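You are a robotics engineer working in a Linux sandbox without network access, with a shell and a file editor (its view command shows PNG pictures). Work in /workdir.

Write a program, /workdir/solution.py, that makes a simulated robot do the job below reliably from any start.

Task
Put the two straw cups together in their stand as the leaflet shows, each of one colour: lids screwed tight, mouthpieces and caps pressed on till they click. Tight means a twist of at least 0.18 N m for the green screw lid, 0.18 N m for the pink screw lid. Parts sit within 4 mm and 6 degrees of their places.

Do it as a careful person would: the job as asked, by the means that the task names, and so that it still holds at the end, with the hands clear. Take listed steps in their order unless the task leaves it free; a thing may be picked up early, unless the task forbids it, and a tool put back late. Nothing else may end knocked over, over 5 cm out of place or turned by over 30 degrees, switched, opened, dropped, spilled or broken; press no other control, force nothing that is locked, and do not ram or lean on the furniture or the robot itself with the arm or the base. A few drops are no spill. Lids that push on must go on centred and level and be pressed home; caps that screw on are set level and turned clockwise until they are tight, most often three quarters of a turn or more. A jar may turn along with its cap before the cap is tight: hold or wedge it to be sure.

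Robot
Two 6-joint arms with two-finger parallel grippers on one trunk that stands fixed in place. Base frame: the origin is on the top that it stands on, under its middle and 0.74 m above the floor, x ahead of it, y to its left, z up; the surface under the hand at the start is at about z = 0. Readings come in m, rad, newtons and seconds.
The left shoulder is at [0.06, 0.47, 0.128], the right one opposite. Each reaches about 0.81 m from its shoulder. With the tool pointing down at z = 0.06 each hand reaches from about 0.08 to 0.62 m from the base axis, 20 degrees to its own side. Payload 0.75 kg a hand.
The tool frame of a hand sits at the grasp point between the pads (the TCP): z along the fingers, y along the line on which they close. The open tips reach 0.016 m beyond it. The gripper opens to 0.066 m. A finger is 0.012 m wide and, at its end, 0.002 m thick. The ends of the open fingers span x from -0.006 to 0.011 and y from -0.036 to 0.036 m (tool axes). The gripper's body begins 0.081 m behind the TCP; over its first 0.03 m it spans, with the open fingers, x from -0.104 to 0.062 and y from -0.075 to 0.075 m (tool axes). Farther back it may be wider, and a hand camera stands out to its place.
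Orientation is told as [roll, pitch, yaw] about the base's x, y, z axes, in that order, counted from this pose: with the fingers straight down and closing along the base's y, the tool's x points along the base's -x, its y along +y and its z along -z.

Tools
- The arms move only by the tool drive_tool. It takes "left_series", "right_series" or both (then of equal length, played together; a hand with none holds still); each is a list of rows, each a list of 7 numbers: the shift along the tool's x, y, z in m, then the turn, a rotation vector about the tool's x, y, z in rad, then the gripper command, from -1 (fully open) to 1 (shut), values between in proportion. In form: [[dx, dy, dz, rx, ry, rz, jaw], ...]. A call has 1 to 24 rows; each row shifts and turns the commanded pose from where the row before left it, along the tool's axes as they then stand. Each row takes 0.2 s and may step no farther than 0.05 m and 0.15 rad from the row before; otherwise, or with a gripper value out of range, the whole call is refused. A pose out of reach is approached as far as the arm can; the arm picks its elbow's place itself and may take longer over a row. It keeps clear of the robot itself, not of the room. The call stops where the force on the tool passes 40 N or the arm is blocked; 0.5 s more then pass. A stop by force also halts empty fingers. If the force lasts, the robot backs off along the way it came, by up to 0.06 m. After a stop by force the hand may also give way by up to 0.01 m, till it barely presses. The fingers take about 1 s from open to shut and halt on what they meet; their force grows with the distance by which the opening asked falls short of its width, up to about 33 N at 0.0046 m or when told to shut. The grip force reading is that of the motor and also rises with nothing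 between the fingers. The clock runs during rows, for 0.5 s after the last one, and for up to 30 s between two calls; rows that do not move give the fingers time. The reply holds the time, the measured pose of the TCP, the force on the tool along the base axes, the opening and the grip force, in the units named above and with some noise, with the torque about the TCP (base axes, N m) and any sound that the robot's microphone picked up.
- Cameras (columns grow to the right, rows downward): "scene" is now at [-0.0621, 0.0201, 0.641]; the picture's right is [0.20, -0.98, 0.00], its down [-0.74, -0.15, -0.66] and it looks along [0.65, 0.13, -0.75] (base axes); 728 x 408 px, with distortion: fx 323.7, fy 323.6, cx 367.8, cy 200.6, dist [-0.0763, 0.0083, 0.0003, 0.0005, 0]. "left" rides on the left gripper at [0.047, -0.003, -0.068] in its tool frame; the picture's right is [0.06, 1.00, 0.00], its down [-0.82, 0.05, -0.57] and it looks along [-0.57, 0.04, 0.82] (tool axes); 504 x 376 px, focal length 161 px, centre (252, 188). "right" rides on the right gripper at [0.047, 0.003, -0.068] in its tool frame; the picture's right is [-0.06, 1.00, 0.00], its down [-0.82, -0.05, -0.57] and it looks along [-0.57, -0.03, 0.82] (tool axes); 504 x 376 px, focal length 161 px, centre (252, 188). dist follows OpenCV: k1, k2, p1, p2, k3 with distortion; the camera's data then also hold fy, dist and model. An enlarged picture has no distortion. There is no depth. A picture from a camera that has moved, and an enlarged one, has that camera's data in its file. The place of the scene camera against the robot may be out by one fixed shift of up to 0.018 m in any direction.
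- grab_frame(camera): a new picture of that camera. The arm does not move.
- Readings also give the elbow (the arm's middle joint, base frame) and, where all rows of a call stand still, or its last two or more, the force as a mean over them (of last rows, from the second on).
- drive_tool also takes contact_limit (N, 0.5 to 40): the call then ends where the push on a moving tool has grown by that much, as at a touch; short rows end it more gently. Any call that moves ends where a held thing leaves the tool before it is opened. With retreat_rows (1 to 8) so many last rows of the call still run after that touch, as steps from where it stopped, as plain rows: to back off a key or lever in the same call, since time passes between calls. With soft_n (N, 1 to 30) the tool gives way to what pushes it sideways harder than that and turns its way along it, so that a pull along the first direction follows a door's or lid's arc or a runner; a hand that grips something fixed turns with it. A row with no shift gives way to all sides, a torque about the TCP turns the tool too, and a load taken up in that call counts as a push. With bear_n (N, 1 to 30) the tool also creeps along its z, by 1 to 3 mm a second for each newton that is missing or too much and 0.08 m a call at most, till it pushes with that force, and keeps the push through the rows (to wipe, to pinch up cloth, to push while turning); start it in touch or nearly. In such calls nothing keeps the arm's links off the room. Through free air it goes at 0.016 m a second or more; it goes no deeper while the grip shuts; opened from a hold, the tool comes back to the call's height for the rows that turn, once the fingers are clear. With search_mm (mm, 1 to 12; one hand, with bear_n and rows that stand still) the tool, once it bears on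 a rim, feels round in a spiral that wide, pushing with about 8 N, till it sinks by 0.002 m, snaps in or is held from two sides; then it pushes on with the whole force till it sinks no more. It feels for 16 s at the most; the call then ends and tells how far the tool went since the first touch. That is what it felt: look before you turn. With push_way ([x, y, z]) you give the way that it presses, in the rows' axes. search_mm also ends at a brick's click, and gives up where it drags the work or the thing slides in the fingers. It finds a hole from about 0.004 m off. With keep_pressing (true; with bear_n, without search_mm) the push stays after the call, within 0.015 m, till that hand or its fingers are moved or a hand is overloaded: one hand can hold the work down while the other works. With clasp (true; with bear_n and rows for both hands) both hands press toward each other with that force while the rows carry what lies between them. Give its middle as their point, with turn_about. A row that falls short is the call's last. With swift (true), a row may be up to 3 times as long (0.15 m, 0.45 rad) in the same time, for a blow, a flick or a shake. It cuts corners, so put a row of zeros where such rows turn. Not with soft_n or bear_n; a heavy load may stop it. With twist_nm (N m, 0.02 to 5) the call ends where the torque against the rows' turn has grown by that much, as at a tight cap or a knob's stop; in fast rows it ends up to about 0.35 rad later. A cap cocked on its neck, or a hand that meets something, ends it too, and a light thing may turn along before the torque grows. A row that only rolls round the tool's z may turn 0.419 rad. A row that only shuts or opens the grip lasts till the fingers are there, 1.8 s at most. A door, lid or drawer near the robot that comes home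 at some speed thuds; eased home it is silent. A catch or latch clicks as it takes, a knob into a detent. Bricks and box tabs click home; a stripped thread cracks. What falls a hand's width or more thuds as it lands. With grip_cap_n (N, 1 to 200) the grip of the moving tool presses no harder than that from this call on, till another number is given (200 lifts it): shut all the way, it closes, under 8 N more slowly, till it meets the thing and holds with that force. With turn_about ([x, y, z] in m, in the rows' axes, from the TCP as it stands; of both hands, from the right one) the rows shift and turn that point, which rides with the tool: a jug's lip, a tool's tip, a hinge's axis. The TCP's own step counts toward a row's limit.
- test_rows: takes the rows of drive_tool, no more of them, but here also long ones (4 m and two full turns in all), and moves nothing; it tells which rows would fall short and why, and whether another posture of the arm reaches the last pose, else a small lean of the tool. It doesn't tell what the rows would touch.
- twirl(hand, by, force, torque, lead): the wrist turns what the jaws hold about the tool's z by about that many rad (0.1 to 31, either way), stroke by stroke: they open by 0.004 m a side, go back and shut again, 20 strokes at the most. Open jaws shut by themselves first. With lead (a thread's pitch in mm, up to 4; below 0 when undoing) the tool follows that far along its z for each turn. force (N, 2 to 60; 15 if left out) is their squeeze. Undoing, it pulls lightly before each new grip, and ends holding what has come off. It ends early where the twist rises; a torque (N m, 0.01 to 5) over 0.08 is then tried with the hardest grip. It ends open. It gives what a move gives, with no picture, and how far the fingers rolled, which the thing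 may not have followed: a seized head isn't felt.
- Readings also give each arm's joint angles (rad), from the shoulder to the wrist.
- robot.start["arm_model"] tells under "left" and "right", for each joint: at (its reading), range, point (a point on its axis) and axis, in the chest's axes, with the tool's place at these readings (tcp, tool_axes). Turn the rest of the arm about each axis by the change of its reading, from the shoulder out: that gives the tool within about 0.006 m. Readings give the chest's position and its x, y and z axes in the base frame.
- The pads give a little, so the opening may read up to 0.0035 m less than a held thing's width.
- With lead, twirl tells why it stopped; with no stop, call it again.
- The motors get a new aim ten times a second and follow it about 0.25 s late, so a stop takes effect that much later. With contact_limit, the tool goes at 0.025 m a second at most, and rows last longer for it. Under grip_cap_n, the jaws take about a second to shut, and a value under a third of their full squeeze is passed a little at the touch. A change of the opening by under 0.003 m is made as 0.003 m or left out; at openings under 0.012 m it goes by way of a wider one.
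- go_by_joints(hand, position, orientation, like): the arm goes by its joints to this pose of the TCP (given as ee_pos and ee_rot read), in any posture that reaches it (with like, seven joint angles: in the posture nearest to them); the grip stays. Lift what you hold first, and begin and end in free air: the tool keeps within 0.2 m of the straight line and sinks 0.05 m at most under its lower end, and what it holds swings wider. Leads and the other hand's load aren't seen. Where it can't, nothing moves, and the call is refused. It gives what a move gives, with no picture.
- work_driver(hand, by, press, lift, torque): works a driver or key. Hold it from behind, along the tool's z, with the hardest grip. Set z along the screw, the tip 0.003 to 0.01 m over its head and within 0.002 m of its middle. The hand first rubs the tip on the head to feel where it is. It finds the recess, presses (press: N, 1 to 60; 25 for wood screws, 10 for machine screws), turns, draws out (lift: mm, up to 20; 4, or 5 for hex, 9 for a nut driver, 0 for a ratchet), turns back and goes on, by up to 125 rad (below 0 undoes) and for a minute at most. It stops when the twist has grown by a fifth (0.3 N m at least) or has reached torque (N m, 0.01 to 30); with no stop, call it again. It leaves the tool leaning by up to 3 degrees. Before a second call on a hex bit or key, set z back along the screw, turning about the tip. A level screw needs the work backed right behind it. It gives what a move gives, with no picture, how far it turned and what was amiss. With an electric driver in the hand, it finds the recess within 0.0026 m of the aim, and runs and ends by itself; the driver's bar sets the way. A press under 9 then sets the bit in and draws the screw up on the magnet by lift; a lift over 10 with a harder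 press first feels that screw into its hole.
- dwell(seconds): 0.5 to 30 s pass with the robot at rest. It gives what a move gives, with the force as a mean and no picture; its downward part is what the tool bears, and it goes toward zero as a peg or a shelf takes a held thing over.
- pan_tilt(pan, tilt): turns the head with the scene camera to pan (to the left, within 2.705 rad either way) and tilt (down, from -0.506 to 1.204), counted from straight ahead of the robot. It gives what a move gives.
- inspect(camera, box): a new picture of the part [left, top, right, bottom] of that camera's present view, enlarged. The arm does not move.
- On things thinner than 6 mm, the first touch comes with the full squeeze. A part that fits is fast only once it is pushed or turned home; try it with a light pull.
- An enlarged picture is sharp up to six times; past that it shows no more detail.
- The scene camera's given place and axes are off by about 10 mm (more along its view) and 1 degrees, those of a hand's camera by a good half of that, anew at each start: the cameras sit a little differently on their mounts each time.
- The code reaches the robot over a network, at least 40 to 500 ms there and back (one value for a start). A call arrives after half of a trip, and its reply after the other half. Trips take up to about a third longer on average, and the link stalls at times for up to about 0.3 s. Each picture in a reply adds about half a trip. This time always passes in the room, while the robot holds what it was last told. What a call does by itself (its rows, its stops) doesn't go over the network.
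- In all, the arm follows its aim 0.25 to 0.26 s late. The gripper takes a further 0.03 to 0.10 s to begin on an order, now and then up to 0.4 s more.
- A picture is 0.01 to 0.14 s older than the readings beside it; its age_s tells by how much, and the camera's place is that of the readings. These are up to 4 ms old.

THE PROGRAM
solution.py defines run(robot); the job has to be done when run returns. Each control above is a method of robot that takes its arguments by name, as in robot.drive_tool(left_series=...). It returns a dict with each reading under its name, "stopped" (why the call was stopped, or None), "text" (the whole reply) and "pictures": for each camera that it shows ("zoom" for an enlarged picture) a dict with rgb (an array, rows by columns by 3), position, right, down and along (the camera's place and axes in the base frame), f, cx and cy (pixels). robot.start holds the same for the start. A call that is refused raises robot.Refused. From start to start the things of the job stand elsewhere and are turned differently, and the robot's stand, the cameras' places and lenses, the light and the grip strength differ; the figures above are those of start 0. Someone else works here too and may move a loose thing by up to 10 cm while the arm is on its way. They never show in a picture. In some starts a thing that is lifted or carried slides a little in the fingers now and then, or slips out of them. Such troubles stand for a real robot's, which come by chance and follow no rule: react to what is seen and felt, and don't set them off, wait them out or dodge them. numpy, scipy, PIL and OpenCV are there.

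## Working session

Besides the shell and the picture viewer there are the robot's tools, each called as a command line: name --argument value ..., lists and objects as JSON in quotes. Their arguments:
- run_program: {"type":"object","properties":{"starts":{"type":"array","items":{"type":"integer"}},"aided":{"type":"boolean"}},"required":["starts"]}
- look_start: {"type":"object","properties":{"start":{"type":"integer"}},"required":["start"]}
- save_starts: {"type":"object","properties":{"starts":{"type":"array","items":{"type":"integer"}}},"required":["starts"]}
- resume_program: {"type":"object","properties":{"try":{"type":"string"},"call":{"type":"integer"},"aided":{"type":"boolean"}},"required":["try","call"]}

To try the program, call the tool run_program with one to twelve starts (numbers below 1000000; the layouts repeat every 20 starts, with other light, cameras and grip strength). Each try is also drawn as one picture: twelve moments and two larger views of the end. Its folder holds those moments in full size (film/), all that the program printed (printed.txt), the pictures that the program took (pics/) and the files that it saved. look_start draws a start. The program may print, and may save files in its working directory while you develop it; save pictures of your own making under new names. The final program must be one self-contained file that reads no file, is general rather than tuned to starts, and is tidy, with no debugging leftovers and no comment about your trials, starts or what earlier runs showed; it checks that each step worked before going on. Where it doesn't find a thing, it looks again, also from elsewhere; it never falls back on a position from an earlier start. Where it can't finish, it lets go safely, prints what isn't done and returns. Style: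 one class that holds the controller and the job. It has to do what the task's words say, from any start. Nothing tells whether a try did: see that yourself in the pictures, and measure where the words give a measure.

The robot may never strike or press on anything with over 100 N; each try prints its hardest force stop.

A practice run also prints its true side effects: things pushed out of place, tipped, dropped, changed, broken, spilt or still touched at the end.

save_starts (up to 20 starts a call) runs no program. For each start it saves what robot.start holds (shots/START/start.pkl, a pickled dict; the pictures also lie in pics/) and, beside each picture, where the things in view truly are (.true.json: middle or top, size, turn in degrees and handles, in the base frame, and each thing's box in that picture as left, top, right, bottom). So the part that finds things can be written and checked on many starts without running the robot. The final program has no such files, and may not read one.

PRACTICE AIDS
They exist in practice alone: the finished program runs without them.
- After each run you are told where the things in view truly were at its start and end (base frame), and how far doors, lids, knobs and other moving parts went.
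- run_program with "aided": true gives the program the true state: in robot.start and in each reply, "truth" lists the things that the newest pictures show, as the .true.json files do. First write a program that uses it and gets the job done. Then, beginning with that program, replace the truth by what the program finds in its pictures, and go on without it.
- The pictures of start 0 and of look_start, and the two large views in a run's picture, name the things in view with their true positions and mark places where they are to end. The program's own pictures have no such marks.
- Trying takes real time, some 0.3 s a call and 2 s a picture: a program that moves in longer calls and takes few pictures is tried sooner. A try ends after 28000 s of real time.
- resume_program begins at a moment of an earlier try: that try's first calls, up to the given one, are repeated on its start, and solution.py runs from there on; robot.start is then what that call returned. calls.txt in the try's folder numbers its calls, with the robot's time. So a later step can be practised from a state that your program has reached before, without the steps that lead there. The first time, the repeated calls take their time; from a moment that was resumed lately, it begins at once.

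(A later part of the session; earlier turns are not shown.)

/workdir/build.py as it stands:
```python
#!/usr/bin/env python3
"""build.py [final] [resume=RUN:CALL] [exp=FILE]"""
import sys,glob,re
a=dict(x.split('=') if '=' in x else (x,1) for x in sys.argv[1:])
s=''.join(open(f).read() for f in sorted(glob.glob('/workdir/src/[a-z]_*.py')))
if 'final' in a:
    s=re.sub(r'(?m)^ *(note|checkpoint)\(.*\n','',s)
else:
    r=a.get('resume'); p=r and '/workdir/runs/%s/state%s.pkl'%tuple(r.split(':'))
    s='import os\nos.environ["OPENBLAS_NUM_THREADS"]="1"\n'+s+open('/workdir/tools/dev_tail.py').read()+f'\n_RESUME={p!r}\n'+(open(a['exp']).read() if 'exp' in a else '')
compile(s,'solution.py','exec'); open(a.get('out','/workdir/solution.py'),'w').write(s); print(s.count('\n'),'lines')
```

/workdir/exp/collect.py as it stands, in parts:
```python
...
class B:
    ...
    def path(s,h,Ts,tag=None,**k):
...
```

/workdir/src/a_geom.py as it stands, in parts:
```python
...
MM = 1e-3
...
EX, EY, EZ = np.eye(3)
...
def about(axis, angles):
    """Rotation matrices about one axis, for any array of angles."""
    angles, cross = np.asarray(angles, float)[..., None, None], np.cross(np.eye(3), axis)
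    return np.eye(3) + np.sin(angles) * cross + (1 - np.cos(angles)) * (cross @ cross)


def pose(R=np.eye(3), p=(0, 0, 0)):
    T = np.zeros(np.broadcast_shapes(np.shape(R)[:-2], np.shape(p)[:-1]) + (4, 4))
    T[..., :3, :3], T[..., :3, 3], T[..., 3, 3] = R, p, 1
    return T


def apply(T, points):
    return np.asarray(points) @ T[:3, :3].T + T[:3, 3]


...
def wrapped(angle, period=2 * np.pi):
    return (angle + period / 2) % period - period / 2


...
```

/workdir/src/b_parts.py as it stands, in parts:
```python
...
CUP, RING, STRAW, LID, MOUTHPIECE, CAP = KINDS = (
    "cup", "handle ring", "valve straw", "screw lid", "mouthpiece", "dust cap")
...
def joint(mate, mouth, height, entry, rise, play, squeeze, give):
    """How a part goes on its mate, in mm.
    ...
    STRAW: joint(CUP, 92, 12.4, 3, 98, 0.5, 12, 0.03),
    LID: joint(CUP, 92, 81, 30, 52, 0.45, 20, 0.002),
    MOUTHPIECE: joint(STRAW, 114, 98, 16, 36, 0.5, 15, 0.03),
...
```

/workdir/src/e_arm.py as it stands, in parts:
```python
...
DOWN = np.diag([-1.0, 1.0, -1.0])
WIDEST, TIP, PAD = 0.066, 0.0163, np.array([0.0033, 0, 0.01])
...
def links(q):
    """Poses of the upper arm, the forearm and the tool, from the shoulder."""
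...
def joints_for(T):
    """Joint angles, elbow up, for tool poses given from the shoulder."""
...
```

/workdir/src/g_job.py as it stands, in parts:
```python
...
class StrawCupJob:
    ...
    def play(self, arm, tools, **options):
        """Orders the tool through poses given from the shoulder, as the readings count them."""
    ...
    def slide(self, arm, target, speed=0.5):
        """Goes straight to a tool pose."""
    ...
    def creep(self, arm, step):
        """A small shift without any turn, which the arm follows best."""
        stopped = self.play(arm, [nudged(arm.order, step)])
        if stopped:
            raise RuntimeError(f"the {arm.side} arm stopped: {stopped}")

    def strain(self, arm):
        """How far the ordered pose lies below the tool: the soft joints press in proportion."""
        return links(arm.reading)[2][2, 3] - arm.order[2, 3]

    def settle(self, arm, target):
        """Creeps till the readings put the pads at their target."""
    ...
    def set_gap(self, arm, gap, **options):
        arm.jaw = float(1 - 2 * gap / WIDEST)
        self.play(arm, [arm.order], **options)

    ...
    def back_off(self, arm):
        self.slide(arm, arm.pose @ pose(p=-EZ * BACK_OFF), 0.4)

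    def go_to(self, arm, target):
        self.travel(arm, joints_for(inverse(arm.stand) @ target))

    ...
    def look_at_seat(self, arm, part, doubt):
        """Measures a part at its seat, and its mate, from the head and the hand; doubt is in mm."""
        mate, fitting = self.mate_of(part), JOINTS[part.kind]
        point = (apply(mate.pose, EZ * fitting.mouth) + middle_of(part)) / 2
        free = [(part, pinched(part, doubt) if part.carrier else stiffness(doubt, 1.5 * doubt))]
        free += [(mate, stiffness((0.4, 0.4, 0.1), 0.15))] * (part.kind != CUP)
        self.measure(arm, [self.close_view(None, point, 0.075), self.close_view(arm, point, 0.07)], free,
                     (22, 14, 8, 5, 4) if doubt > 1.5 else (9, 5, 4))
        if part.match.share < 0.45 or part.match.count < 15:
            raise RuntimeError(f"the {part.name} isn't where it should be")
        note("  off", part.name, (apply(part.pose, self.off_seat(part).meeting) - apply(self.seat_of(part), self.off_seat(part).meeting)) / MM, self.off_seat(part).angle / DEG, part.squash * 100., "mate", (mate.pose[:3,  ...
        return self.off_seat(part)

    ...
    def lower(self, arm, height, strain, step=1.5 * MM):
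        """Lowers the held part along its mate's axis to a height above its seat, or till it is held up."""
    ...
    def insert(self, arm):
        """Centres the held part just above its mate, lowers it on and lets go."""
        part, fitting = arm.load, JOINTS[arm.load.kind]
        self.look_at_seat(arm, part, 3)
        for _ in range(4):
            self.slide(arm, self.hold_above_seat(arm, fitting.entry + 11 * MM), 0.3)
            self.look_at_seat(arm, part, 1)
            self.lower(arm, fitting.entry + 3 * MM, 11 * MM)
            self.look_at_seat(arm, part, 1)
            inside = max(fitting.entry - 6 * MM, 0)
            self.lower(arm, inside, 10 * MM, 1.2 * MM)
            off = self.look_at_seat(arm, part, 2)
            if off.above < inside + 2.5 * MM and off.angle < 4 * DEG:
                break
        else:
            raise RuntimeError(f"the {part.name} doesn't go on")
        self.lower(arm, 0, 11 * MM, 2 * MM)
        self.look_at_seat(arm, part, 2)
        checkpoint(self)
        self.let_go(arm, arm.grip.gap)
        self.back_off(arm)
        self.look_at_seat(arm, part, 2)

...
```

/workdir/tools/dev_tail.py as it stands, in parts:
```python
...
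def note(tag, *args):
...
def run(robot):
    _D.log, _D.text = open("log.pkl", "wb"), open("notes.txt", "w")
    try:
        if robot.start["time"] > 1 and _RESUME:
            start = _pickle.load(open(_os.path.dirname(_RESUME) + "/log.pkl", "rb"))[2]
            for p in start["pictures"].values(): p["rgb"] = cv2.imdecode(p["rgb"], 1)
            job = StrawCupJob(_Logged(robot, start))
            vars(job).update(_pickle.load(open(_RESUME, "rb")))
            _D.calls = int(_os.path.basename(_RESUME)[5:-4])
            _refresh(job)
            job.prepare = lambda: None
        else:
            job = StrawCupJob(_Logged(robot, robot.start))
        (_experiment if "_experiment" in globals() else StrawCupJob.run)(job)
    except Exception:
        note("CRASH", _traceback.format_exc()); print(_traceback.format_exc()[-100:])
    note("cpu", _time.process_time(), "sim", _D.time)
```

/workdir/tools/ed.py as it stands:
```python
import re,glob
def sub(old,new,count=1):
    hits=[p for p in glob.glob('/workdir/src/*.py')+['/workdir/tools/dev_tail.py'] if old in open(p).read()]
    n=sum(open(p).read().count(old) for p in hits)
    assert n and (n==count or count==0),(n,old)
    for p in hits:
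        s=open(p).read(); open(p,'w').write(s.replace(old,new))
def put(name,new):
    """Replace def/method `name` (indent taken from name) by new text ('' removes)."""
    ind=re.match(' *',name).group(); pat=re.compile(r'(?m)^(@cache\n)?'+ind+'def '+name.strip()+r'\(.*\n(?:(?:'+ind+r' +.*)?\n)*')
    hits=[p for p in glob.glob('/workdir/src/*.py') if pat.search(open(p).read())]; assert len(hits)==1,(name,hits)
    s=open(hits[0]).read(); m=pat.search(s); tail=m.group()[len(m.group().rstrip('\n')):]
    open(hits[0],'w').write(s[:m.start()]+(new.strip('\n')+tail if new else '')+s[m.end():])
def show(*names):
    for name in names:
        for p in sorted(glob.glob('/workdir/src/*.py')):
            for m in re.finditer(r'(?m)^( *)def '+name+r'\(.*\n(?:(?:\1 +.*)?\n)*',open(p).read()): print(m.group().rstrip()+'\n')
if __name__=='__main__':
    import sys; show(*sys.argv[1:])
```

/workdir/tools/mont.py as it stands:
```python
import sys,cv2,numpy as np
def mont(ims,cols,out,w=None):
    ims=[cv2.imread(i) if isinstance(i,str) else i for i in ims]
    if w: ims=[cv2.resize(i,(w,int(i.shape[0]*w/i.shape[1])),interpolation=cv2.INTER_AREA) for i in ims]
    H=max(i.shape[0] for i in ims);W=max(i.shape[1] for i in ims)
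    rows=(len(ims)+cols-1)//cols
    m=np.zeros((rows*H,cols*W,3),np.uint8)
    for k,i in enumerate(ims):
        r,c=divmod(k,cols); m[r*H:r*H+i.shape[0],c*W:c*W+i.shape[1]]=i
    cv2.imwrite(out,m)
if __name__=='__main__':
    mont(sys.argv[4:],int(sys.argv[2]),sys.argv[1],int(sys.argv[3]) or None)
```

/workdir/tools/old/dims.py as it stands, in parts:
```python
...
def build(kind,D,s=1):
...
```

resume_program --try "015_start1" --call 300 --aided true

```text
start 1: the program ran to its end; ended at 398 s after 0 calls; force stops 0; side effects: none; picture: runs/016_start1/film.png
truly, at the start (base frame, m): green cup middle [0.116, 0.27, 0.046], turned 154.0 degrees; green handle ring middle [0.298, 0.379, 0.033], turned 167.0 degrees; green valve straw middle [0.273, 0.29, 0.027], turned -33.0 degrees; pink cup middle [0.211, 0.153, 0.055], turned -170.0 degrees; pink handle ring middle [0.388, -0.235, 0.039], turned -90.0 degrees; pink valve straw middle [0.488, -0.218, 0.057], turned 110.0 degrees; green screw lid middle [0.187, 0.035, 0.023], turned -75.0 degrees; green mouthpiece middle [0.211, 0.222, 0.017], turned -75.0 degrees; green dust cap middle [0.499, 0.395, 0.022], turned -19.0 degrees; pink screw lid middle [0.225, -0.24, 0.023], turned -90.0 degrees; pink mouthpiece middle [0.235, -0.07, 0.017], turned -59.0 degrees; pink dust cap middle [0.145, -0.091, 0.022], turned -18.0 degrees; white cup stand middle [0.31, 0.05, 0.024], turned -90.0 degrees; straw cup board middle [0.31, 0.05, 0.044], turned -90.0 degrees; straw cup leaflet middle [0.59, 0.079, 0.133], turned -89.0 degrees
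truly, at the end (base frame, m): green cup middle [0.311, 0.118, 0.065], turned 165.0 degrees; green handle ring middle [0.311, 0.118, 0.074], turned 89.0 degrees; green valve straw middle [0.272, 0.291, 0.027], turned -33.0 degrees; pink cup middle [0.31, -0.018, 0.065], turned -170.0 degrees; pink handle ring middle [0.311, -0.017, 0.074], turned -90.0 degrees; pink valve straw middle [0.488, -0.218, 0.057], turned 110.0 degrees; green screw lid middle [0.187, 0.035, 0.023], turned -75.0 degrees; green mouthpiece middle [0.211, 0.222, 0.017], turned -75.0 degrees; green dust cap middle [0.499, 0.395, 0.022], turned -19.0 degrees; pink screw lid middle [0.225, -0.24, 0.023], turned -90.0 degrees; pink mouthpiece middle [0.235, -0.07, 0.017], turned -59.0 degrees; pink dust cap middle [0.145, -0.091, 0.022], turned -18.0 degrees; white cup stand middle [0.31, 0.05, 0.024], turned -90.0 degrees; straw cup board middle [0.31, 0.05, 0.044], turned -90.0 degrees; yellow t-shirt middle [0.286, 0.668, 0.032], its own corners (two of the hem, then the upper outer ends) [[0.29, 0.589, 0.001], [0.282, 0.661, 0.001], [0.384, 0.717, 0.001], [0.209, 0.613, 0.001]], the middle of its top edge [0.309, 0.752, 0.005], 21% lying open; straw cup leaflet middle [0.59, 0.079, 0.133], turned -89.0 degrees
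^^^^^^^^^^^^^^^^^^^^^^^^^^^^^^^^^^^^
AttributeError: Can't get local object 'run.<locals>.<lambda>'
```

```bash
cd /workdir && sed -i 's/job.prepare = lambda: None/StrawCupJob.prepare = lambda self: None/' tools/dev_tail.py && ./build.py resume=015_start1:300
```

```text
1601 lines
```

resume_program --try "015_start1" --call 300 --aided true

```text
start 1: the program ran to its end; ended at 491 s after 77 calls; force stops 0; side effects: cups pink straw is still touched; picture: runs/017_start1/film.png
truly, at the start (base frame, m): green cup middle [0.116, 0.27, 0.046], turned 154.0 degrees; green handle ring middle [0.298, 0.379, 0.033], turned 167.0 degrees; green valve straw middle [0.273, 0.29, 0.027], turned -33.0 degrees; pink cup middle [0.211, 0.153, 0.055], turned -170.0 degrees; pink handle ring middle [0.388, -0.235, 0.039], turned -90.0 degrees; pink valve straw middle [0.488, -0.218, 0.057], turned 110.0 degrees; green screw lid middle [0.187, 0.035, 0.023], turned -75.0 degrees; green mouthpiece middle [0.211, 0.222, 0.017], turned -75.0 degrees; green dust cap middle [0.499, 0.395, 0.022], turned -19.0 degrees; pink screw lid middle [0.225, -0.24, 0.023], turned -90.0 degrees; pink mouthpiece middle [0.235, -0.07, 0.017], turned -59.0 degrees; pink dust cap middle [0.145, -0.091, 0.022], turned -18.0 degrees; white cup stand middle [0.31, 0.05, 0.024], turned -90.0 degrees; straw cup board middle [0.31, 0.05, 0.044], turned -90.0 degrees; straw cup leaflet middle [0.59, 0.079, 0.133], turned -89.0 degrees
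truly, at the end (base frame, m): green cup middle [0.311, 0.117, 0.065], turned 164.0 degrees; green handle ring middle [0.311, 0.117, 0.074], turned 89.0 degrees; green valve straw middle [0.311, 0.117, 0.088], turned 73.0 degrees; pink cup middle [0.31, -0.018, 0.065], turned -170.0 degrees; pink handle ring middle [0.311, -0.017, 0.074], turned -90.0 degrees; pink valve straw middle [0.31, -0.018, 0.088], turned 149.0 degrees; green screw lid middle [0.187, 0.035, 0.023], turned -75.0 degrees; green mouthpiece middle [0.211, 0.222, 0.017], turned -75.0 degrees; green dust cap middle [0.499, 0.395, 0.022], turned -19.0 degrees; pink screw lid middle [0.225, -0.24, 0.023], turned -90.0 degrees; pink mouthpiece middle [0.235, -0.07, 0.017], turned -59.0 degrees; pink dust cap middle [0.145, -0.091, 0.022], turned -18.0 degrees; white cup stand middle [0.31, 0.05, 0.024], turned -90.0 degrees; straw cup board middle [0.31, 0.05, 0.044], turned -90.0 degrees; yellow t-shirt middle [0.286, 0.668, 0.032], its own corners (two of the hem, then the upper outer ends) [[0.29, 0.589, 0.001], [0.282, 0.661, 0.001], [0.384, 0.717, 0.001], [0.209, 0.613, 0.001]], the middle of its top edge [0.309, 0.752, 0.005], 21% lying open; straw cup leaflet middle [0.59, 0.079, 0.133], turned -89.0 degrees
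 {part.name} isn't where it should be")
RuntimeError: the pink valve straw isn't where it should be
```

```bash
cd /workdir && cut -c1-200 runs/017_start1/notes.txt | grep -v "^  " ; ls runs/017_start1
```

```text
[300 o0] checkpoint 0
[305 o1] plan green valve straw left 0.37 0.00 0.26 0.11 tilt 44.71 30.00 
[308 o2]   measure [-0.31  0.9  -0.09  0.08 -0.04 -0.11] ((green valve straw 1.00 39 0.62 8)) 
[308 o2]   pick moved [ 0.3   0.3  -0.12 -0.28  0.27 -0.01]
[309 o2]   slid [-0.82 -0.2  -0.29 -0.2   0.42  0.05]
[310 o2]   slid [-1.44  0.04 -0.27 -0.24  0.28  0.16]
[310 o2]   settle [-0.03  1.55 -2.48]
[311 o2]   settle [ 0.14 -0.13 -0.84]
[312 o2]   gripped 7.80 10.00 18.70
[313 o2]   slid [-0.42 -2.05  2.24 -0.42  0.11 -0.32]
[314 o3]   measure [-1.2   0.73  0.4  -0.04  0.11 -0.12] ((green valve straw 0.99 69 0.81 21)) 
[314 o3]   in hand [-0.16 -0.36 -3.83 -2.31 -0.52 -1.62] 12.81
[317 o5]   measure [-0.63 -0.79  1.35  0.16 -0.35  0.05] ((green valve straw 0.98 125 0.85 78) (green cup 0.93 30 0.94 133))  
[317 o5]   off green valve straw [-1.63  1.01 98.29] 0.87 14.54 mate [ 0.02 67.66 19.95] 0.36
[318 o5]   slid [ 0.07  0.63 -0.62  0.07  0.05 -0.08]
[320 o7]   measure [-0.81 -0.27  1.78  0.21 -0.16  0.12] ((green valve straw 0.93 28 0.71 87) (green cup 0.71 14 0.96 103))  
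[320 o7]   off green valve straw [-0.46 -0.53 14.3 ] 0.32 13.85 mate [-0.11 67.59 19.96] 0.34
[320 o7]   lower [ 0.46  0.53 -8.3 ] 5.08 (1.30 0.80 2.00)
[321 o7]   lower [ 0.48 -0.28 -6.5 ] 4.78 (-0.20 -0.10 2.80)
[322 o7]   lower [ 0.02  0.27 -5.19] 4.98 (0.20 -0.30 1.80)
[323 o7]   lower [-0.07 -0.44 -4.18] 5.48 (-0.10 0.30 1.40)
[324 o7]   lower [-0.09 -0.45 -2.42] 5.18 (0.00 0.50 2.80)
[325 o7]   lower [-0.55  0.16 -0.71] 4.98 (0.00 -0.50 2.10)
[326 o7]   lower [-0.23 -0.09  0.3 ] 5.48 (-0.60 -0.40 2.30)
[328 o9]   measure [-0.87 -0.08  1.86  0.12 -0.11  0.09] ((green valve straw 0.89 18 0.74 66) (green cup 0.81 16 0.92 102))  
[328 o9]   off green valve straw [0.18 0.11 5.59] 0.46 13.54 mate [-0.11 67.6  20.02] 0.36
[328 o9]   lower [-0.18 -0.11 -5.59] 5.48 (-0.60 -0.40 2.30)
[329 o9]   lower [ 0.17 -0.6  -4.16] 5.28 (-0.40 -0.60 3.00)
[330 o9]   lower [-0.23 -0.06 -2.89] 5.18 (0.60 -0.50 2.00)
[331 o9]   lower [-0.21 -0.06 -1.99] 5.48 (0.50 0.00 2.80)
[332 o9]   lower [-0.2  -0.15 -1.08] 5.78 (-0.40 1.30 2.10)
[333 o9]   lower [-0.49  0.22 -0.66] 6.58 (0.10 1.30 3.90)
[334 o9]   lower [-1.01  0.75 -0.26] 7.38 (0.30 0.80 7.30)
[336 o11]   measure [-1.   -0.09  1.56  0.04 -0.39  0.1 ] ((green valve straw 0.82 11 0.84 56) (green cup 0.76 21 0.88 90))  
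[336 o11]   off green valve straw [ 0.7  -0.49  0.1 ] 1.02 12.36 mate [ 0.14 67.34 20.02] 0.56
[336 o11]   lower [-0.7   0.49 -0.1 ] 7.38 (0.30 0.80 7.30)
[338 o13]   measure [-0.95 -0.13  1.55  0.07 -0.41  0.06] ((green valve straw 0.75 12 0.84 56) (green cup 0.71 21 0.88 88))  
[338 o13]   off green valve straw [ 0.48 -0.53  0.24] 1.27 12.23 mate [ 0.06 67.23 20.01] 0.66
[338 o13] checkpoint 444.40
[340 o13]   slid [ 0.22 -0.88  1.41  0.1   0.01 -0.11]
[342 o15]   measure [-1.18 -0.29  2.22  0.24 -0.2   0.16] ((green valve straw 0.98 47 0.91 98) (green cup 0.71 14 0.77 64))  
[342 o15]   off green valve straw [ 0.48 -0.41 -0.06] 0.09 0.00 mate [-0.11 67.23 19.94] 0.54
[342 o15] checkpoint 449.50
[347 o16] plan pink valve straw right 0.03 0.00 0.01 0.01 tilt 10.20 10.00 
[349 o17]   measure [ 0.61  0.01  1.58  0.12 -0.11  0.11] ((pink valve straw 1.00 21 0.93 15)) 
[349 o17]   pick moved [-1.07 -0.64  2.3   1.16 -0.2   0.05]
[350 o17]   slid [-0.48 -0.58  1.98  0.26 -0.2  -0.09]
[351 o17]   slid [-0.03 -0.54 -1.56  0.15  0.07 -0.17]
[351 o17]   settle [ 0.46 -0.25 -4.51]
[352 o17]   settle [-0.54  0.03  0.48]
[353 o17]   gripped 7.60 10.00 16.50
[354 o17]   slid [ 0.15 -0.23  7.48  0.42 -0.69  0.01]
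[355 o18]   measure [ 0.37 -0.42  2.84  0.15 -0.12  0.15] ((pink valve straw 1.00 25 0.92 12)) 
[355 o18]   in hand [-0.13 -0.79 -1.19 -0.4   0.32 -1.08] 11.70
[358 o20]   measure [-1.07  0.72  1.32 -0.11  0.01  0.27] ((pink valve straw 0.98 99 0.77 64) (pink cup 1.00 21 0.91 117))  
[358 o20]   off pink valve straw [ -1.04   0.57 100.1 ] 1.09 13.01 mate [  0.37 -67.88  20.1 ] 0.18
[359 o20]   slid [-1.51  0.3   4.52  0.61  0.34 -0.09]
[361 o22]   measure [-1.3   0.39  0.43 -0.05 -0.12  0.15] ((pink valve straw 1.00 8 0.62 55) (pink cup 0.83 6 0.94 89))  
[361 o22]   off pink valve straw [ 1.47 -0.79  7.55] 0.90 11.34 mate [  0.27 -67.87  20.12] 0.15
[361 o22]   lower [-1.47  0.79 -1.55] 0.69 (2.60 3.50 1.40)
[362 o22]   lower [-1.18  1.62 -0.85] -0.01 (2.70 4.50 2.40)
[363 o22]   lower [-1.15  1.61 -0.84] -0.01 (-0.80 -1.50 -0.10)
[364 o22]   lower [-0.05  0.7  -0.75] -0.11 (-2.00 -3.10 -0.40)
[365 o22]   lower [ 0.25  0.4  -0.85] 1.49 (-1.90 -3.90 -2.50)
[366 o22]   lower [ 0.21 -0.49 -1.15] 3.29 (0.10 -0.30 0.20)
[367 o22]   lower [-0.08 -1.09 -1.05] 4.69 (0.70 0.10 1.00)
[368 o22]   lower [ 0.17 -0.77  2.05] 3.09 (1.90 2.70 1.90)
[370 o24]   measure [-1.2   0.49  0.66 -0.16 -0.19  0.06] ((pink valve straw 1.00 1 0.78 49) (pink cup 1.00 6 0.99 86))  
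[370 o24]   off pink valve straw [0.25 1.01 4.05] 1.23 10.88 mate [  0.21 -67.87  20.13] 0.12
[370 o24]   lower [-0.25 -1.01 -4.05] 3.09 (1.90 2.70 1.90)
[371 o24]   lower [ 0.28 -0.45 -1.45] 1.69 (2.00 3.40 1.30)
[372 o24]   lower [ 0.41  0.01 -0.15] 1.59 (2.30 3.40 1.40)
[374 o26]   measure [-1.03  0.61  0.6  -0.11 -0.22  0.08] ((pink valve straw 1.00 1 0.88 40) (pink cup 0.57 7 0.90 68))  
[374 o26]   off pink valve straw [-0.46  0.79  0.77] 1.40 9.51 mate [  0.22 -67.88  20.15] 0.10
[374 o26]   lower [ 0.46 -0.79 -0.77] 1.59 (2.30 3.40 1.40)
[375 o26]   lower [ 0.43 -0.74  0.93] 1.89 (2.30 3.80 1.40)
[377 o28]   measure [-1.02  0.68  0.8  -0.15 -0.21  0.08] ((pink valve straw 1.00 1 0.76 17) (pink cup 0.56 9 0.89 65))  
[377 o28] TROUBLE the pink valve straw isn't where it should be
[377 o28] CRASH Traceback (most recent call last):
RuntimeError: the pink valve straw isn't where it should be

[377 o28] cpu 6.07 sim 490.60
calls.txt
film
film.png
log.pkl
notes.txt
o001_stock.jpg
o002_m.jpg
o003_m.jpg
o004_m.jpg
o005_m.jpg
o006_m.jpg
o007_m.jpg
o008_m.jpg
o009_m.jpg
o010_m.jpg
o011_m.jpg
o012_m.jpg
o013_m.jpg
o014_m.jpg
o015_m.jpg
o016_stock.jpg
o017_m.jpg
o018_m.jpg
o019_m.jpg
o020_m.jpg
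o021_m.jpg
o022_m.jpg
o023_m.jpg
o024_m.jpg
o025_m.jpg
o026_m.jpg
o027_m.jpg
o028_m.jpg
pics
printed.txt
solution.py
state300.pkl
state338.pkl
state342.pkl
```

```bash
cd /workdir && python3 tools/mont.py pics/a.png 2 700 runs/017_start1/o025_m.jpg runs/017_start1/o026_m.jpg runs/017_start1/o027_m.jpg runs/017_start1/o028_m.jpg
```

```text
(no output)
```

View /workdir/pics/a.png

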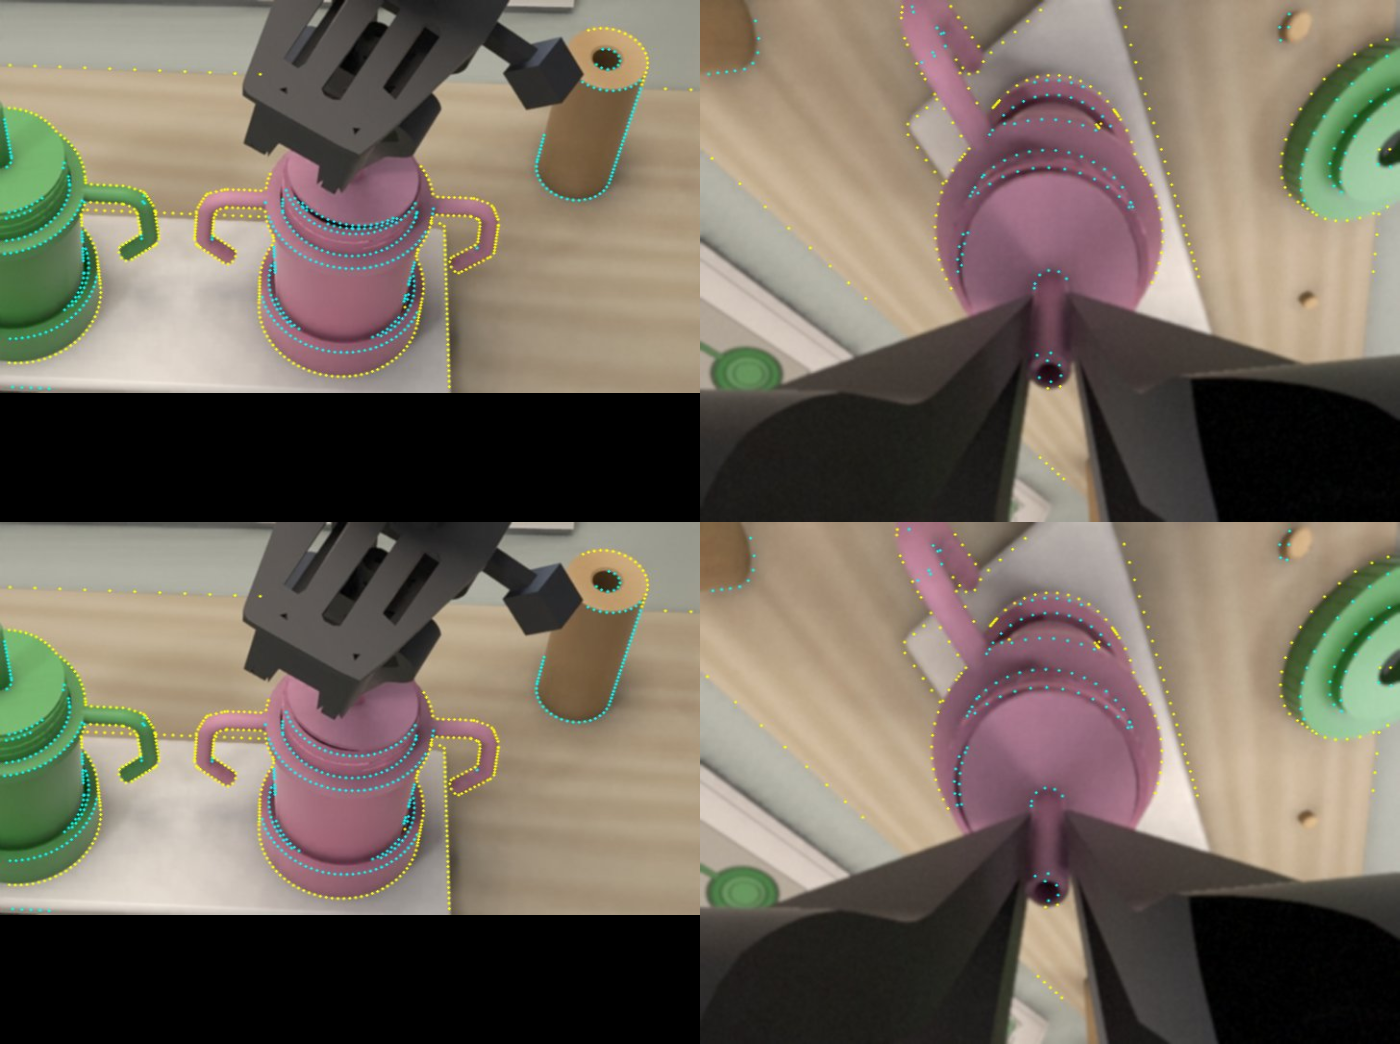

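```bash
cd /workdir
python3 - <<'E'
import sys; sys.path.insert(0,'tools')
from ed import *
sub("if part.match.share < 0.45 or part.match.count < 15:","if part.match.count < 0.5 * (part.match.outer + part.match.inner) - 4:")
sub("""        self.lower(arm, 0, 11 * MM, 2 * MM)
        self.look_at_seat(arm, part, 2)
""","""        self.lower(arm, 0, 11 * MM, 2 * MM)
""")
E
./build.py resume=015_start1:300
```

```text
1600 lines
```

resume_program --try "015_start1" --call 300 --aided true

```text
start 1: the program ran to its end; ended at 566 s after 140 calls; force stops 0; side effects: none; picture: runs/018_start1/film.png
truly, at the start (base frame, m): green cup middle [0.116, 0.27, 0.046], turned 154.0 degrees; green handle ring middle [0.298, 0.379, 0.033], turned 167.0 degrees; green valve straw middle [0.273, 0.29, 0.027], turned -33.0 degrees; pink cup middle [0.211, 0.153, 0.055], turned -170.0 degrees; pink handle ring middle [0.388, -0.235, 0.039], turned -90.0 degrees; pink valve straw middle [0.488, -0.218, 0.057], turned 110.0 degrees; green screw lid middle [0.187, 0.035, 0.023], turned -75.0 degrees; green mouthpiece middle [0.211, 0.222, 0.017], turned -75.0 degrees; green dust cap middle [0.499, 0.395, 0.022], turned -19.0 degrees; pink screw lid middle [0.225, -0.24, 0.023], turned -90.0 degrees; pink mouthpiece middle [0.235, -0.07, 0.017], turned -59.0 degrees; pink dust cap middle [0.145, -0.091, 0.022], turned -18.0 degrees; white cup stand middle [0.31, 0.05, 0.024], turned -90.0 degrees; straw cup board middle [0.31, 0.05, 0.044], turned -90.0 degrees; straw cup leaflet middle [0.59, 0.079, 0.133], turned -89.0 degrees
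truly, at the end (base frame, m): green cup middle [0.311, 0.117, 0.065], turned 164.0 degrees; green handle ring middle [0.312, 0.117, 0.074], turned 90.0 degrees; green valve straw middle [0.311, 0.118, 0.088], turned 72.0 degrees; pink cup middle [0.311, -0.018, 0.065], turned -170.0 degrees; pink handle ring middle [0.311, -0.018, 0.074], turned -90.0 degrees; pink valve straw middle [0.31, -0.018, 0.088], turned 136.0 degrees; green screw lid middle [0.311, 0.117, 0.117], turned -46.0 degrees; green mouthpiece middle [0.211, 0.222, 0.017], turned -75.0 degrees; green dust cap middle [0.499, 0.395, 0.022], turned -19.0 degrees; pink screw lid middle [0.225, -0.24, 0.023], turned -90.0 degrees; pink mouthpiece middle [0.235, -0.07, 0.017], turned -59.0 degrees; pink dust cap middle [0.145, -0.091, 0.022], turned -18.0 degrees; white cup stand middle [0.31, 0.05, 0.024], turned -90.0 degrees; straw cup board middle [0.31, 0.05, 0.044], turned -90.0 degrees; straw cup leaflet middle [0.59, 0.079, 0.133], turned -89.0 degrees
```

```bash
cd /workdir; sed -n '/plan green screw/,$p' runs/018_start1/notes.txt | cut -c1-170
```

```text
[386 o27] plan green screw lid left 0.04 0.00 0.00 0.04 tilt 0.28 0.00 
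[388 o28]   measure [-1.26 -0.61  0.72  0.08 -0.04  0.02] ((green screw lid 0.82 34 0.67 6)) 
[388 o28]   pick moved [-0.66 -0.53 -0.67 -0.25  0.59 -0.05]
[389 o28]   slid [-1.51 -0.9   1.18 -0.37  0.53 -0.05]
[390 o28]   slid [-2.6  -0.1   0.66 -0.34  0.42 -0.03]
[390 o28]   settle [-2.69 -0.17 -2.35]
[391 o28]   settle [-2.19 -0.89 -0.15]
[392 o28]   settle [ 0.72 -0.29  0.16]
[393 o28]   gripped 37.00 37.80 17.90
[394 o28]   slid [ 0.07 -2.06  6.99 -1.05 -0.13 -0.08]
[395 o29]   measure [-0.51 -0.18  1.26  0.04  0.2   0.21] ((green screw lid 0.93 91 0.86 71)) 
[395 o29]   in hand [-0.02 -0.32 -2.01 -0.01  0.22  0.  ] 0.08
[398 o31]   measure [-1.01 -0.35  1.41  0.21 -0.13 -0.06] ((green screw lid 0.93 105 0.80 150) (green cup 0.80 5 0.97 30))  
[398 o31]   off green screw lid [-0.72  0.39 49.9 ] 0.96 0.20 mate [ 0.21 67.79 20.05] 0.41
[399 o31]   slid [-0.21  0.02  2.11  0.05 -0.26  0.06]
[401 o33]   measure [-1.17 -0.22  2.16  0.3  -0.15 -0.15] ((green screw lid 0.91 92 0.79 153) (green cup 0.60 5 0.96 27))  
[401 o33]   off green screw lid [ 0.27  0.25 39.62] 0.24 0.23 mate [-0.2  67.59 20.04] 0.41
[401 o33]   lower [-0.27 -0.25 -6.62] -3.72 (5.10 -6.70 0.80)
[402 o33]   lower [-0.18 -0.57 -5.62] -3.22 (3.10 -4.50 0.80)
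[403 o33]   lower [ 0.12 -0.27 -4.72] -2.62 (5.40 -5.10 1.30)
[404 o33]   lower [-0.02 -0.01 -4.72] -1.12 (3.70 -4.80 1.60)
[405 o33]   lower [ 0.    0.36 -3.73] -0.62 (2.00 -4.60 0.80)
[406 o33]   lower [ 0.1   0.46 -3.02] 0.18 (4.80 -3.90 0.90)
[407 o33]   lower [ 0.09  0.13 -1.13] -0.22 (3.90 -4.60 0.90)
[408 o33]   lower [ 0.36 -0.5   1.17] -1.02 (2.90 -4.10 1.50)
[410 o35]   measure [-1.35 -0.38  2.16  0.18 -0.13 -0.2 ] ((green screw lid 0.91 82 0.82 153) (green cup 0.83 6 1.00 29))  
[410 o35]   off green screw lid [-0.56 -0.06 31.71] 0.38 0.24 mate [-0.21 67.69 20.03] 0.43
[410 o35]   lower [ 0.56  0.06 -7.71] -1.02 (2.90 -4.10 1.50)
[411 o35]   lower [ 0.42  0.42 -7.71] 0.18 (3.00 -3.30 2.40)
[412 o35]   lower [ 0.51  0.31 -6.82] 0.48 (2.90 -4.50 1.10)
[413 o35]   lower [ 0.61  0.3  -5.51] 0.38 (3.00 -4.30 1.90)
[414 o35]   lower [ 0.46  0.55 -5.22] 1.28 (2.20 -2.40 2.20)
[415 o35]   lower [ 0.22  0.7  -4.62] 1.88 (2.60 -3.10 1.00)
[416 o35]   lower [ 0.12  0.04 -2.83] 1.28 (2.10 -3.70 1.20)
[417 o35]   lower [-0.48 -0.06 -2.13] 1.78 (2.10 -3.00 1.50)
[418 o35]   lower [-0.23 -0.11 -1.54] 2.38 (2.60 -3.30 2.30)
[419 o35]   lower [-0.34 -0.42 -0.14] 2.18 (2.20 -3.30 0.80)
[421 o37]   measure [-1.24 -0.09  1.85  0.12 -0.09 -0.25] ((green screw lid 0.94 70 0.81 148) (green cup 0.83 6 1.00 31))  
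[421 o37]   off green screw lid [ 0.59  0.63 23.79] 0.81 0.28 mate [-0.28 67.63 20.03] 0.41
[421 o37]   lower [ -0.59  -0.63 -23.79] 2.18 (2.20 -3.30 0.80)
[422 o37]   lower [ -0.48  -0.34 -23.27] 3.68 (1.90 -3.40 1.50)
[423 o37]   lower [ -0.58  -0.35 -20.97] 3.38 (2.50 -2.10 2.00)
[424 o37]   lower [ -0.34  -0.51 -18.78] 3.18 (2.00 -2.20 1.80)
[425 o37]   lower [ -0.44  -0.52 -17.48] 3.88 (1.70 -1.70 1.60)
[426 o37]   lower [ -0.08   0.14 -16.57] 4.98 (0.90 -1.50 2.10)
[427 o37]   lower [  0.21  -0.17 -15.07] 5.48 (1.10 -1.10 1.90)
[428 o37]   lower [ -0.15   0.41 -13.98] 6.38 (0.20 0.30 1.70)
[429 o37]   lower [  0.09  -0.06 -11.37] 5.78 (1.00 -1.00 1.80)
[430 o37]   lower [  0.01   0.45 -10.28] 6.68 (0.80 -0.10 1.90)
[431 o37]   lower [-0.1   0.04 -8.38] 6.78 (0.50 -0.50 2.80)
[432 o37]   lower [ 0.59 -0.17 -6.58] 6.98 (0.00 -0.30 1.80)
[433 o37]   lower [ 0.3  -0.08 -4.98] 7.38 (0.50 0.00 2.20)
[434 o37]   lower [ 0.2   0.12 -4.27] 8.68 (0.40 -0.60 6.60)
[435 o37]   lower [-0.4   0.76 -4.09] 10.48 (0.90 -0.60 9.50)
[436 o37]   lower [-0.71  1.28 -3.98] 12.38 (-0.10 0.70 16.30)
[436 o37] checkpoint 561.70
[438 o37]   slid [ 0.05 -0.73  2.93 -0.41 -0.33 -0.12]
[440 o39]   measure [-1.8  -0.16  2.89  0.18 -0.37 -0.24] ((green screw lid 1.00 71 0.96 179) (green cup 0.57 7 1.00 19))  
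[440 o39]   off green screw lid [-0.5  -0.08  4.45] 0.57 0.00 mate [-0.16 67.26 20.03] 0.42
[440 o39] checkpoint 565.10
[440 o39] cpu 8.04 sim 565.10
```

```bash
cd /workdir && cat > exp/e2.py <<'E'
def _truth(job,*names):
    return " | ".join(f"{t['name'].split()[-1]} {(np.array(t['centre'])/MM).round(1)} y{t['yaw']:.0f} t{t['tilt']}" for t in job.reply.get('truth',[]) if t['name'] in names)
def _state(job,arm,tag):
    r=job.reply
    note(tag,"q6 %.3f lag %.0f"%(arm.reading[5],1000*wrapped(joints_for(arm.order)[5]-arm.reading[5])),"strain",job.strain(arm)/MM,r[arm.side+'_contact_force'],r[arm.side+'_torque'],"gap",arm.gap/MM,r[arm.side+'_grasp_force'],_truth(job,"green cup","green handle ring","green screw lid"))
def _experiment(job):
    lid=job.parts[6]; arm=job.arms[0]
    T=pose(DOWN,apply(lid.pose,EZ*(19.8*MM+TIP)))
    q=joints_for(inverse(arm.stand)@T); q[5]=-2.7; T=arm.stand@links(q)[2]
    job.go_to(arm,T@pose(p=-EZ*0.04))
    job.look_at_seat(arm,lid,2)
    T=pose(T[:3,:3],apply(lid.pose,EZ*(19.8*MM+TIP)))
    job.slide(arm,T@pose(p=-EZ*0.008),0.3); job.settle(arm,T)
    job.set_gap(arm,0,grip_cap_n=25)
    _state(job,arm,"gripped")
    for k in range(3):
        job.creep(arm,-EZ*1.5*MM); _state(job,arm,"press")
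    for stroke in range(2):
        for k in range(18):
            job.play(arm,[arm.order@pose(about(EZ,a)) for a in (0.1,0.2,0.3)],twist_nm=0.5)
            _state(job,arm,"turn")
            if job.reply['stopped']: break
        note(job.reply['text'][:900])
        if job.reply['stopped']: break
        job.set_gap(arm,0.05)
        job.creep(arm,EZ*8*MM)
        job.play(arm,[arm.order@pose(about(EZ,-a)) for a in np.arange(1,19)*0.3])
        job.creep(arm,-EZ*9*MM)
        job.set_gap(arm,0); _state(job,arm,"regrip")
    job.set_gap(arm,0.05); job.back_off(arm); job.look_at_seat(arm,lid,3)
E
python3 - <<'E'
import sys; sys.path.insert(0,'tools')
from ed import *
sub("LID: joint(CUP, 92, 81, 30, 52,","LID: joint(CUP, 92, 85, 26, 48,")
E
./build.py resume=018_start1:440 exp=exp/e2.py
```

```text
1630 lines
```

resume_program --try "018_start1" --call 440 --aided true

```text
start 1: the program ran to its end; ended at 660 s after 62 calls; force stops 0; side effects: none; picture: runs/019_start1/film.png
truly, at the start (base frame, m): green cup middle [0.116, 0.27, 0.046], turned 154.0 degrees; green handle ring middle [0.298, 0.379, 0.033], turned 167.0 degrees; green valve straw middle [0.273, 0.29, 0.027], turned -33.0 degrees; pink cup middle [0.211, 0.153, 0.055], turned -170.0 degrees; pink handle ring middle [0.388, -0.235, 0.039], turned -90.0 degrees; pink valve straw middle [0.488, -0.218, 0.057], turned 110.0 degrees; green screw lid middle [0.187, 0.035, 0.023], turned -75.0 degrees; green mouthpiece middle [0.211, 0.222, 0.017], turned -75.0 degrees; green dust cap middle [0.499, 0.395, 0.022], turned -19.0 degrees; pink screw lid middle [0.225, -0.24, 0.023], turned -90.0 degrees; pink mouthpiece middle [0.235, -0.07, 0.017], turned -59.0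 degrees; pink dust cap middle [0.145, -0.091, 0.022], turned -18.0 degrees; white cup stand middle [0.31, 0.05, 0.024], turned -90.0 degrees; straw cup board middle [0.31, 0.05, 0.044], turned -90.0 degrees; straw cup leaflet middle [0.59, 0.079, 0.133], turned -89.0 degrees
truly, at the end (base frame, m): green cup middle [0.311, 0.116, 0.065], turned 89.0 degrees; green handle ring middle [0.311, 0.116, 0.074], turned 14.0 degrees; green valve straw middle [0.312, 0.117, 0.088], turned -3.0 degrees; pink cup middle [0.311, -0.019, 0.065], turned -170.0 degrees; pink handle ring middle [0.311, -0.018, 0.074], turned -90.0 degrees; pink valve straw middle [0.31, -0.019, 0.088], turned 136.0 degrees; green screw lid middle [0.311, 0.116, 0.111], turned 56.0 degrees; green mouthpiece middle [0.211, 0.222, 0.017], turned -75.0 degrees; green dust cap middle [0.499, 0.395, 0.022], turned -19.0 degrees; pink screw lid middle [0.225, -0.24, 0.023], turned -90.0 degrees; pink mouthpiece middle [0.235, -0.07, 0.017], turned -59.0 degrees; pink dust cap middle [0.145, -0.091, 0.022], turned -18.0 degrees; white cup stand middle [0.31, 0.049, 0.024], turned -90.0 degrees; straw cup board middle [0.31, 0.05, 0.044], turned -90.0 degrees; straw cup leaflet middle [0.59, 0.079, 0.133], turned -89.0 degrees
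```

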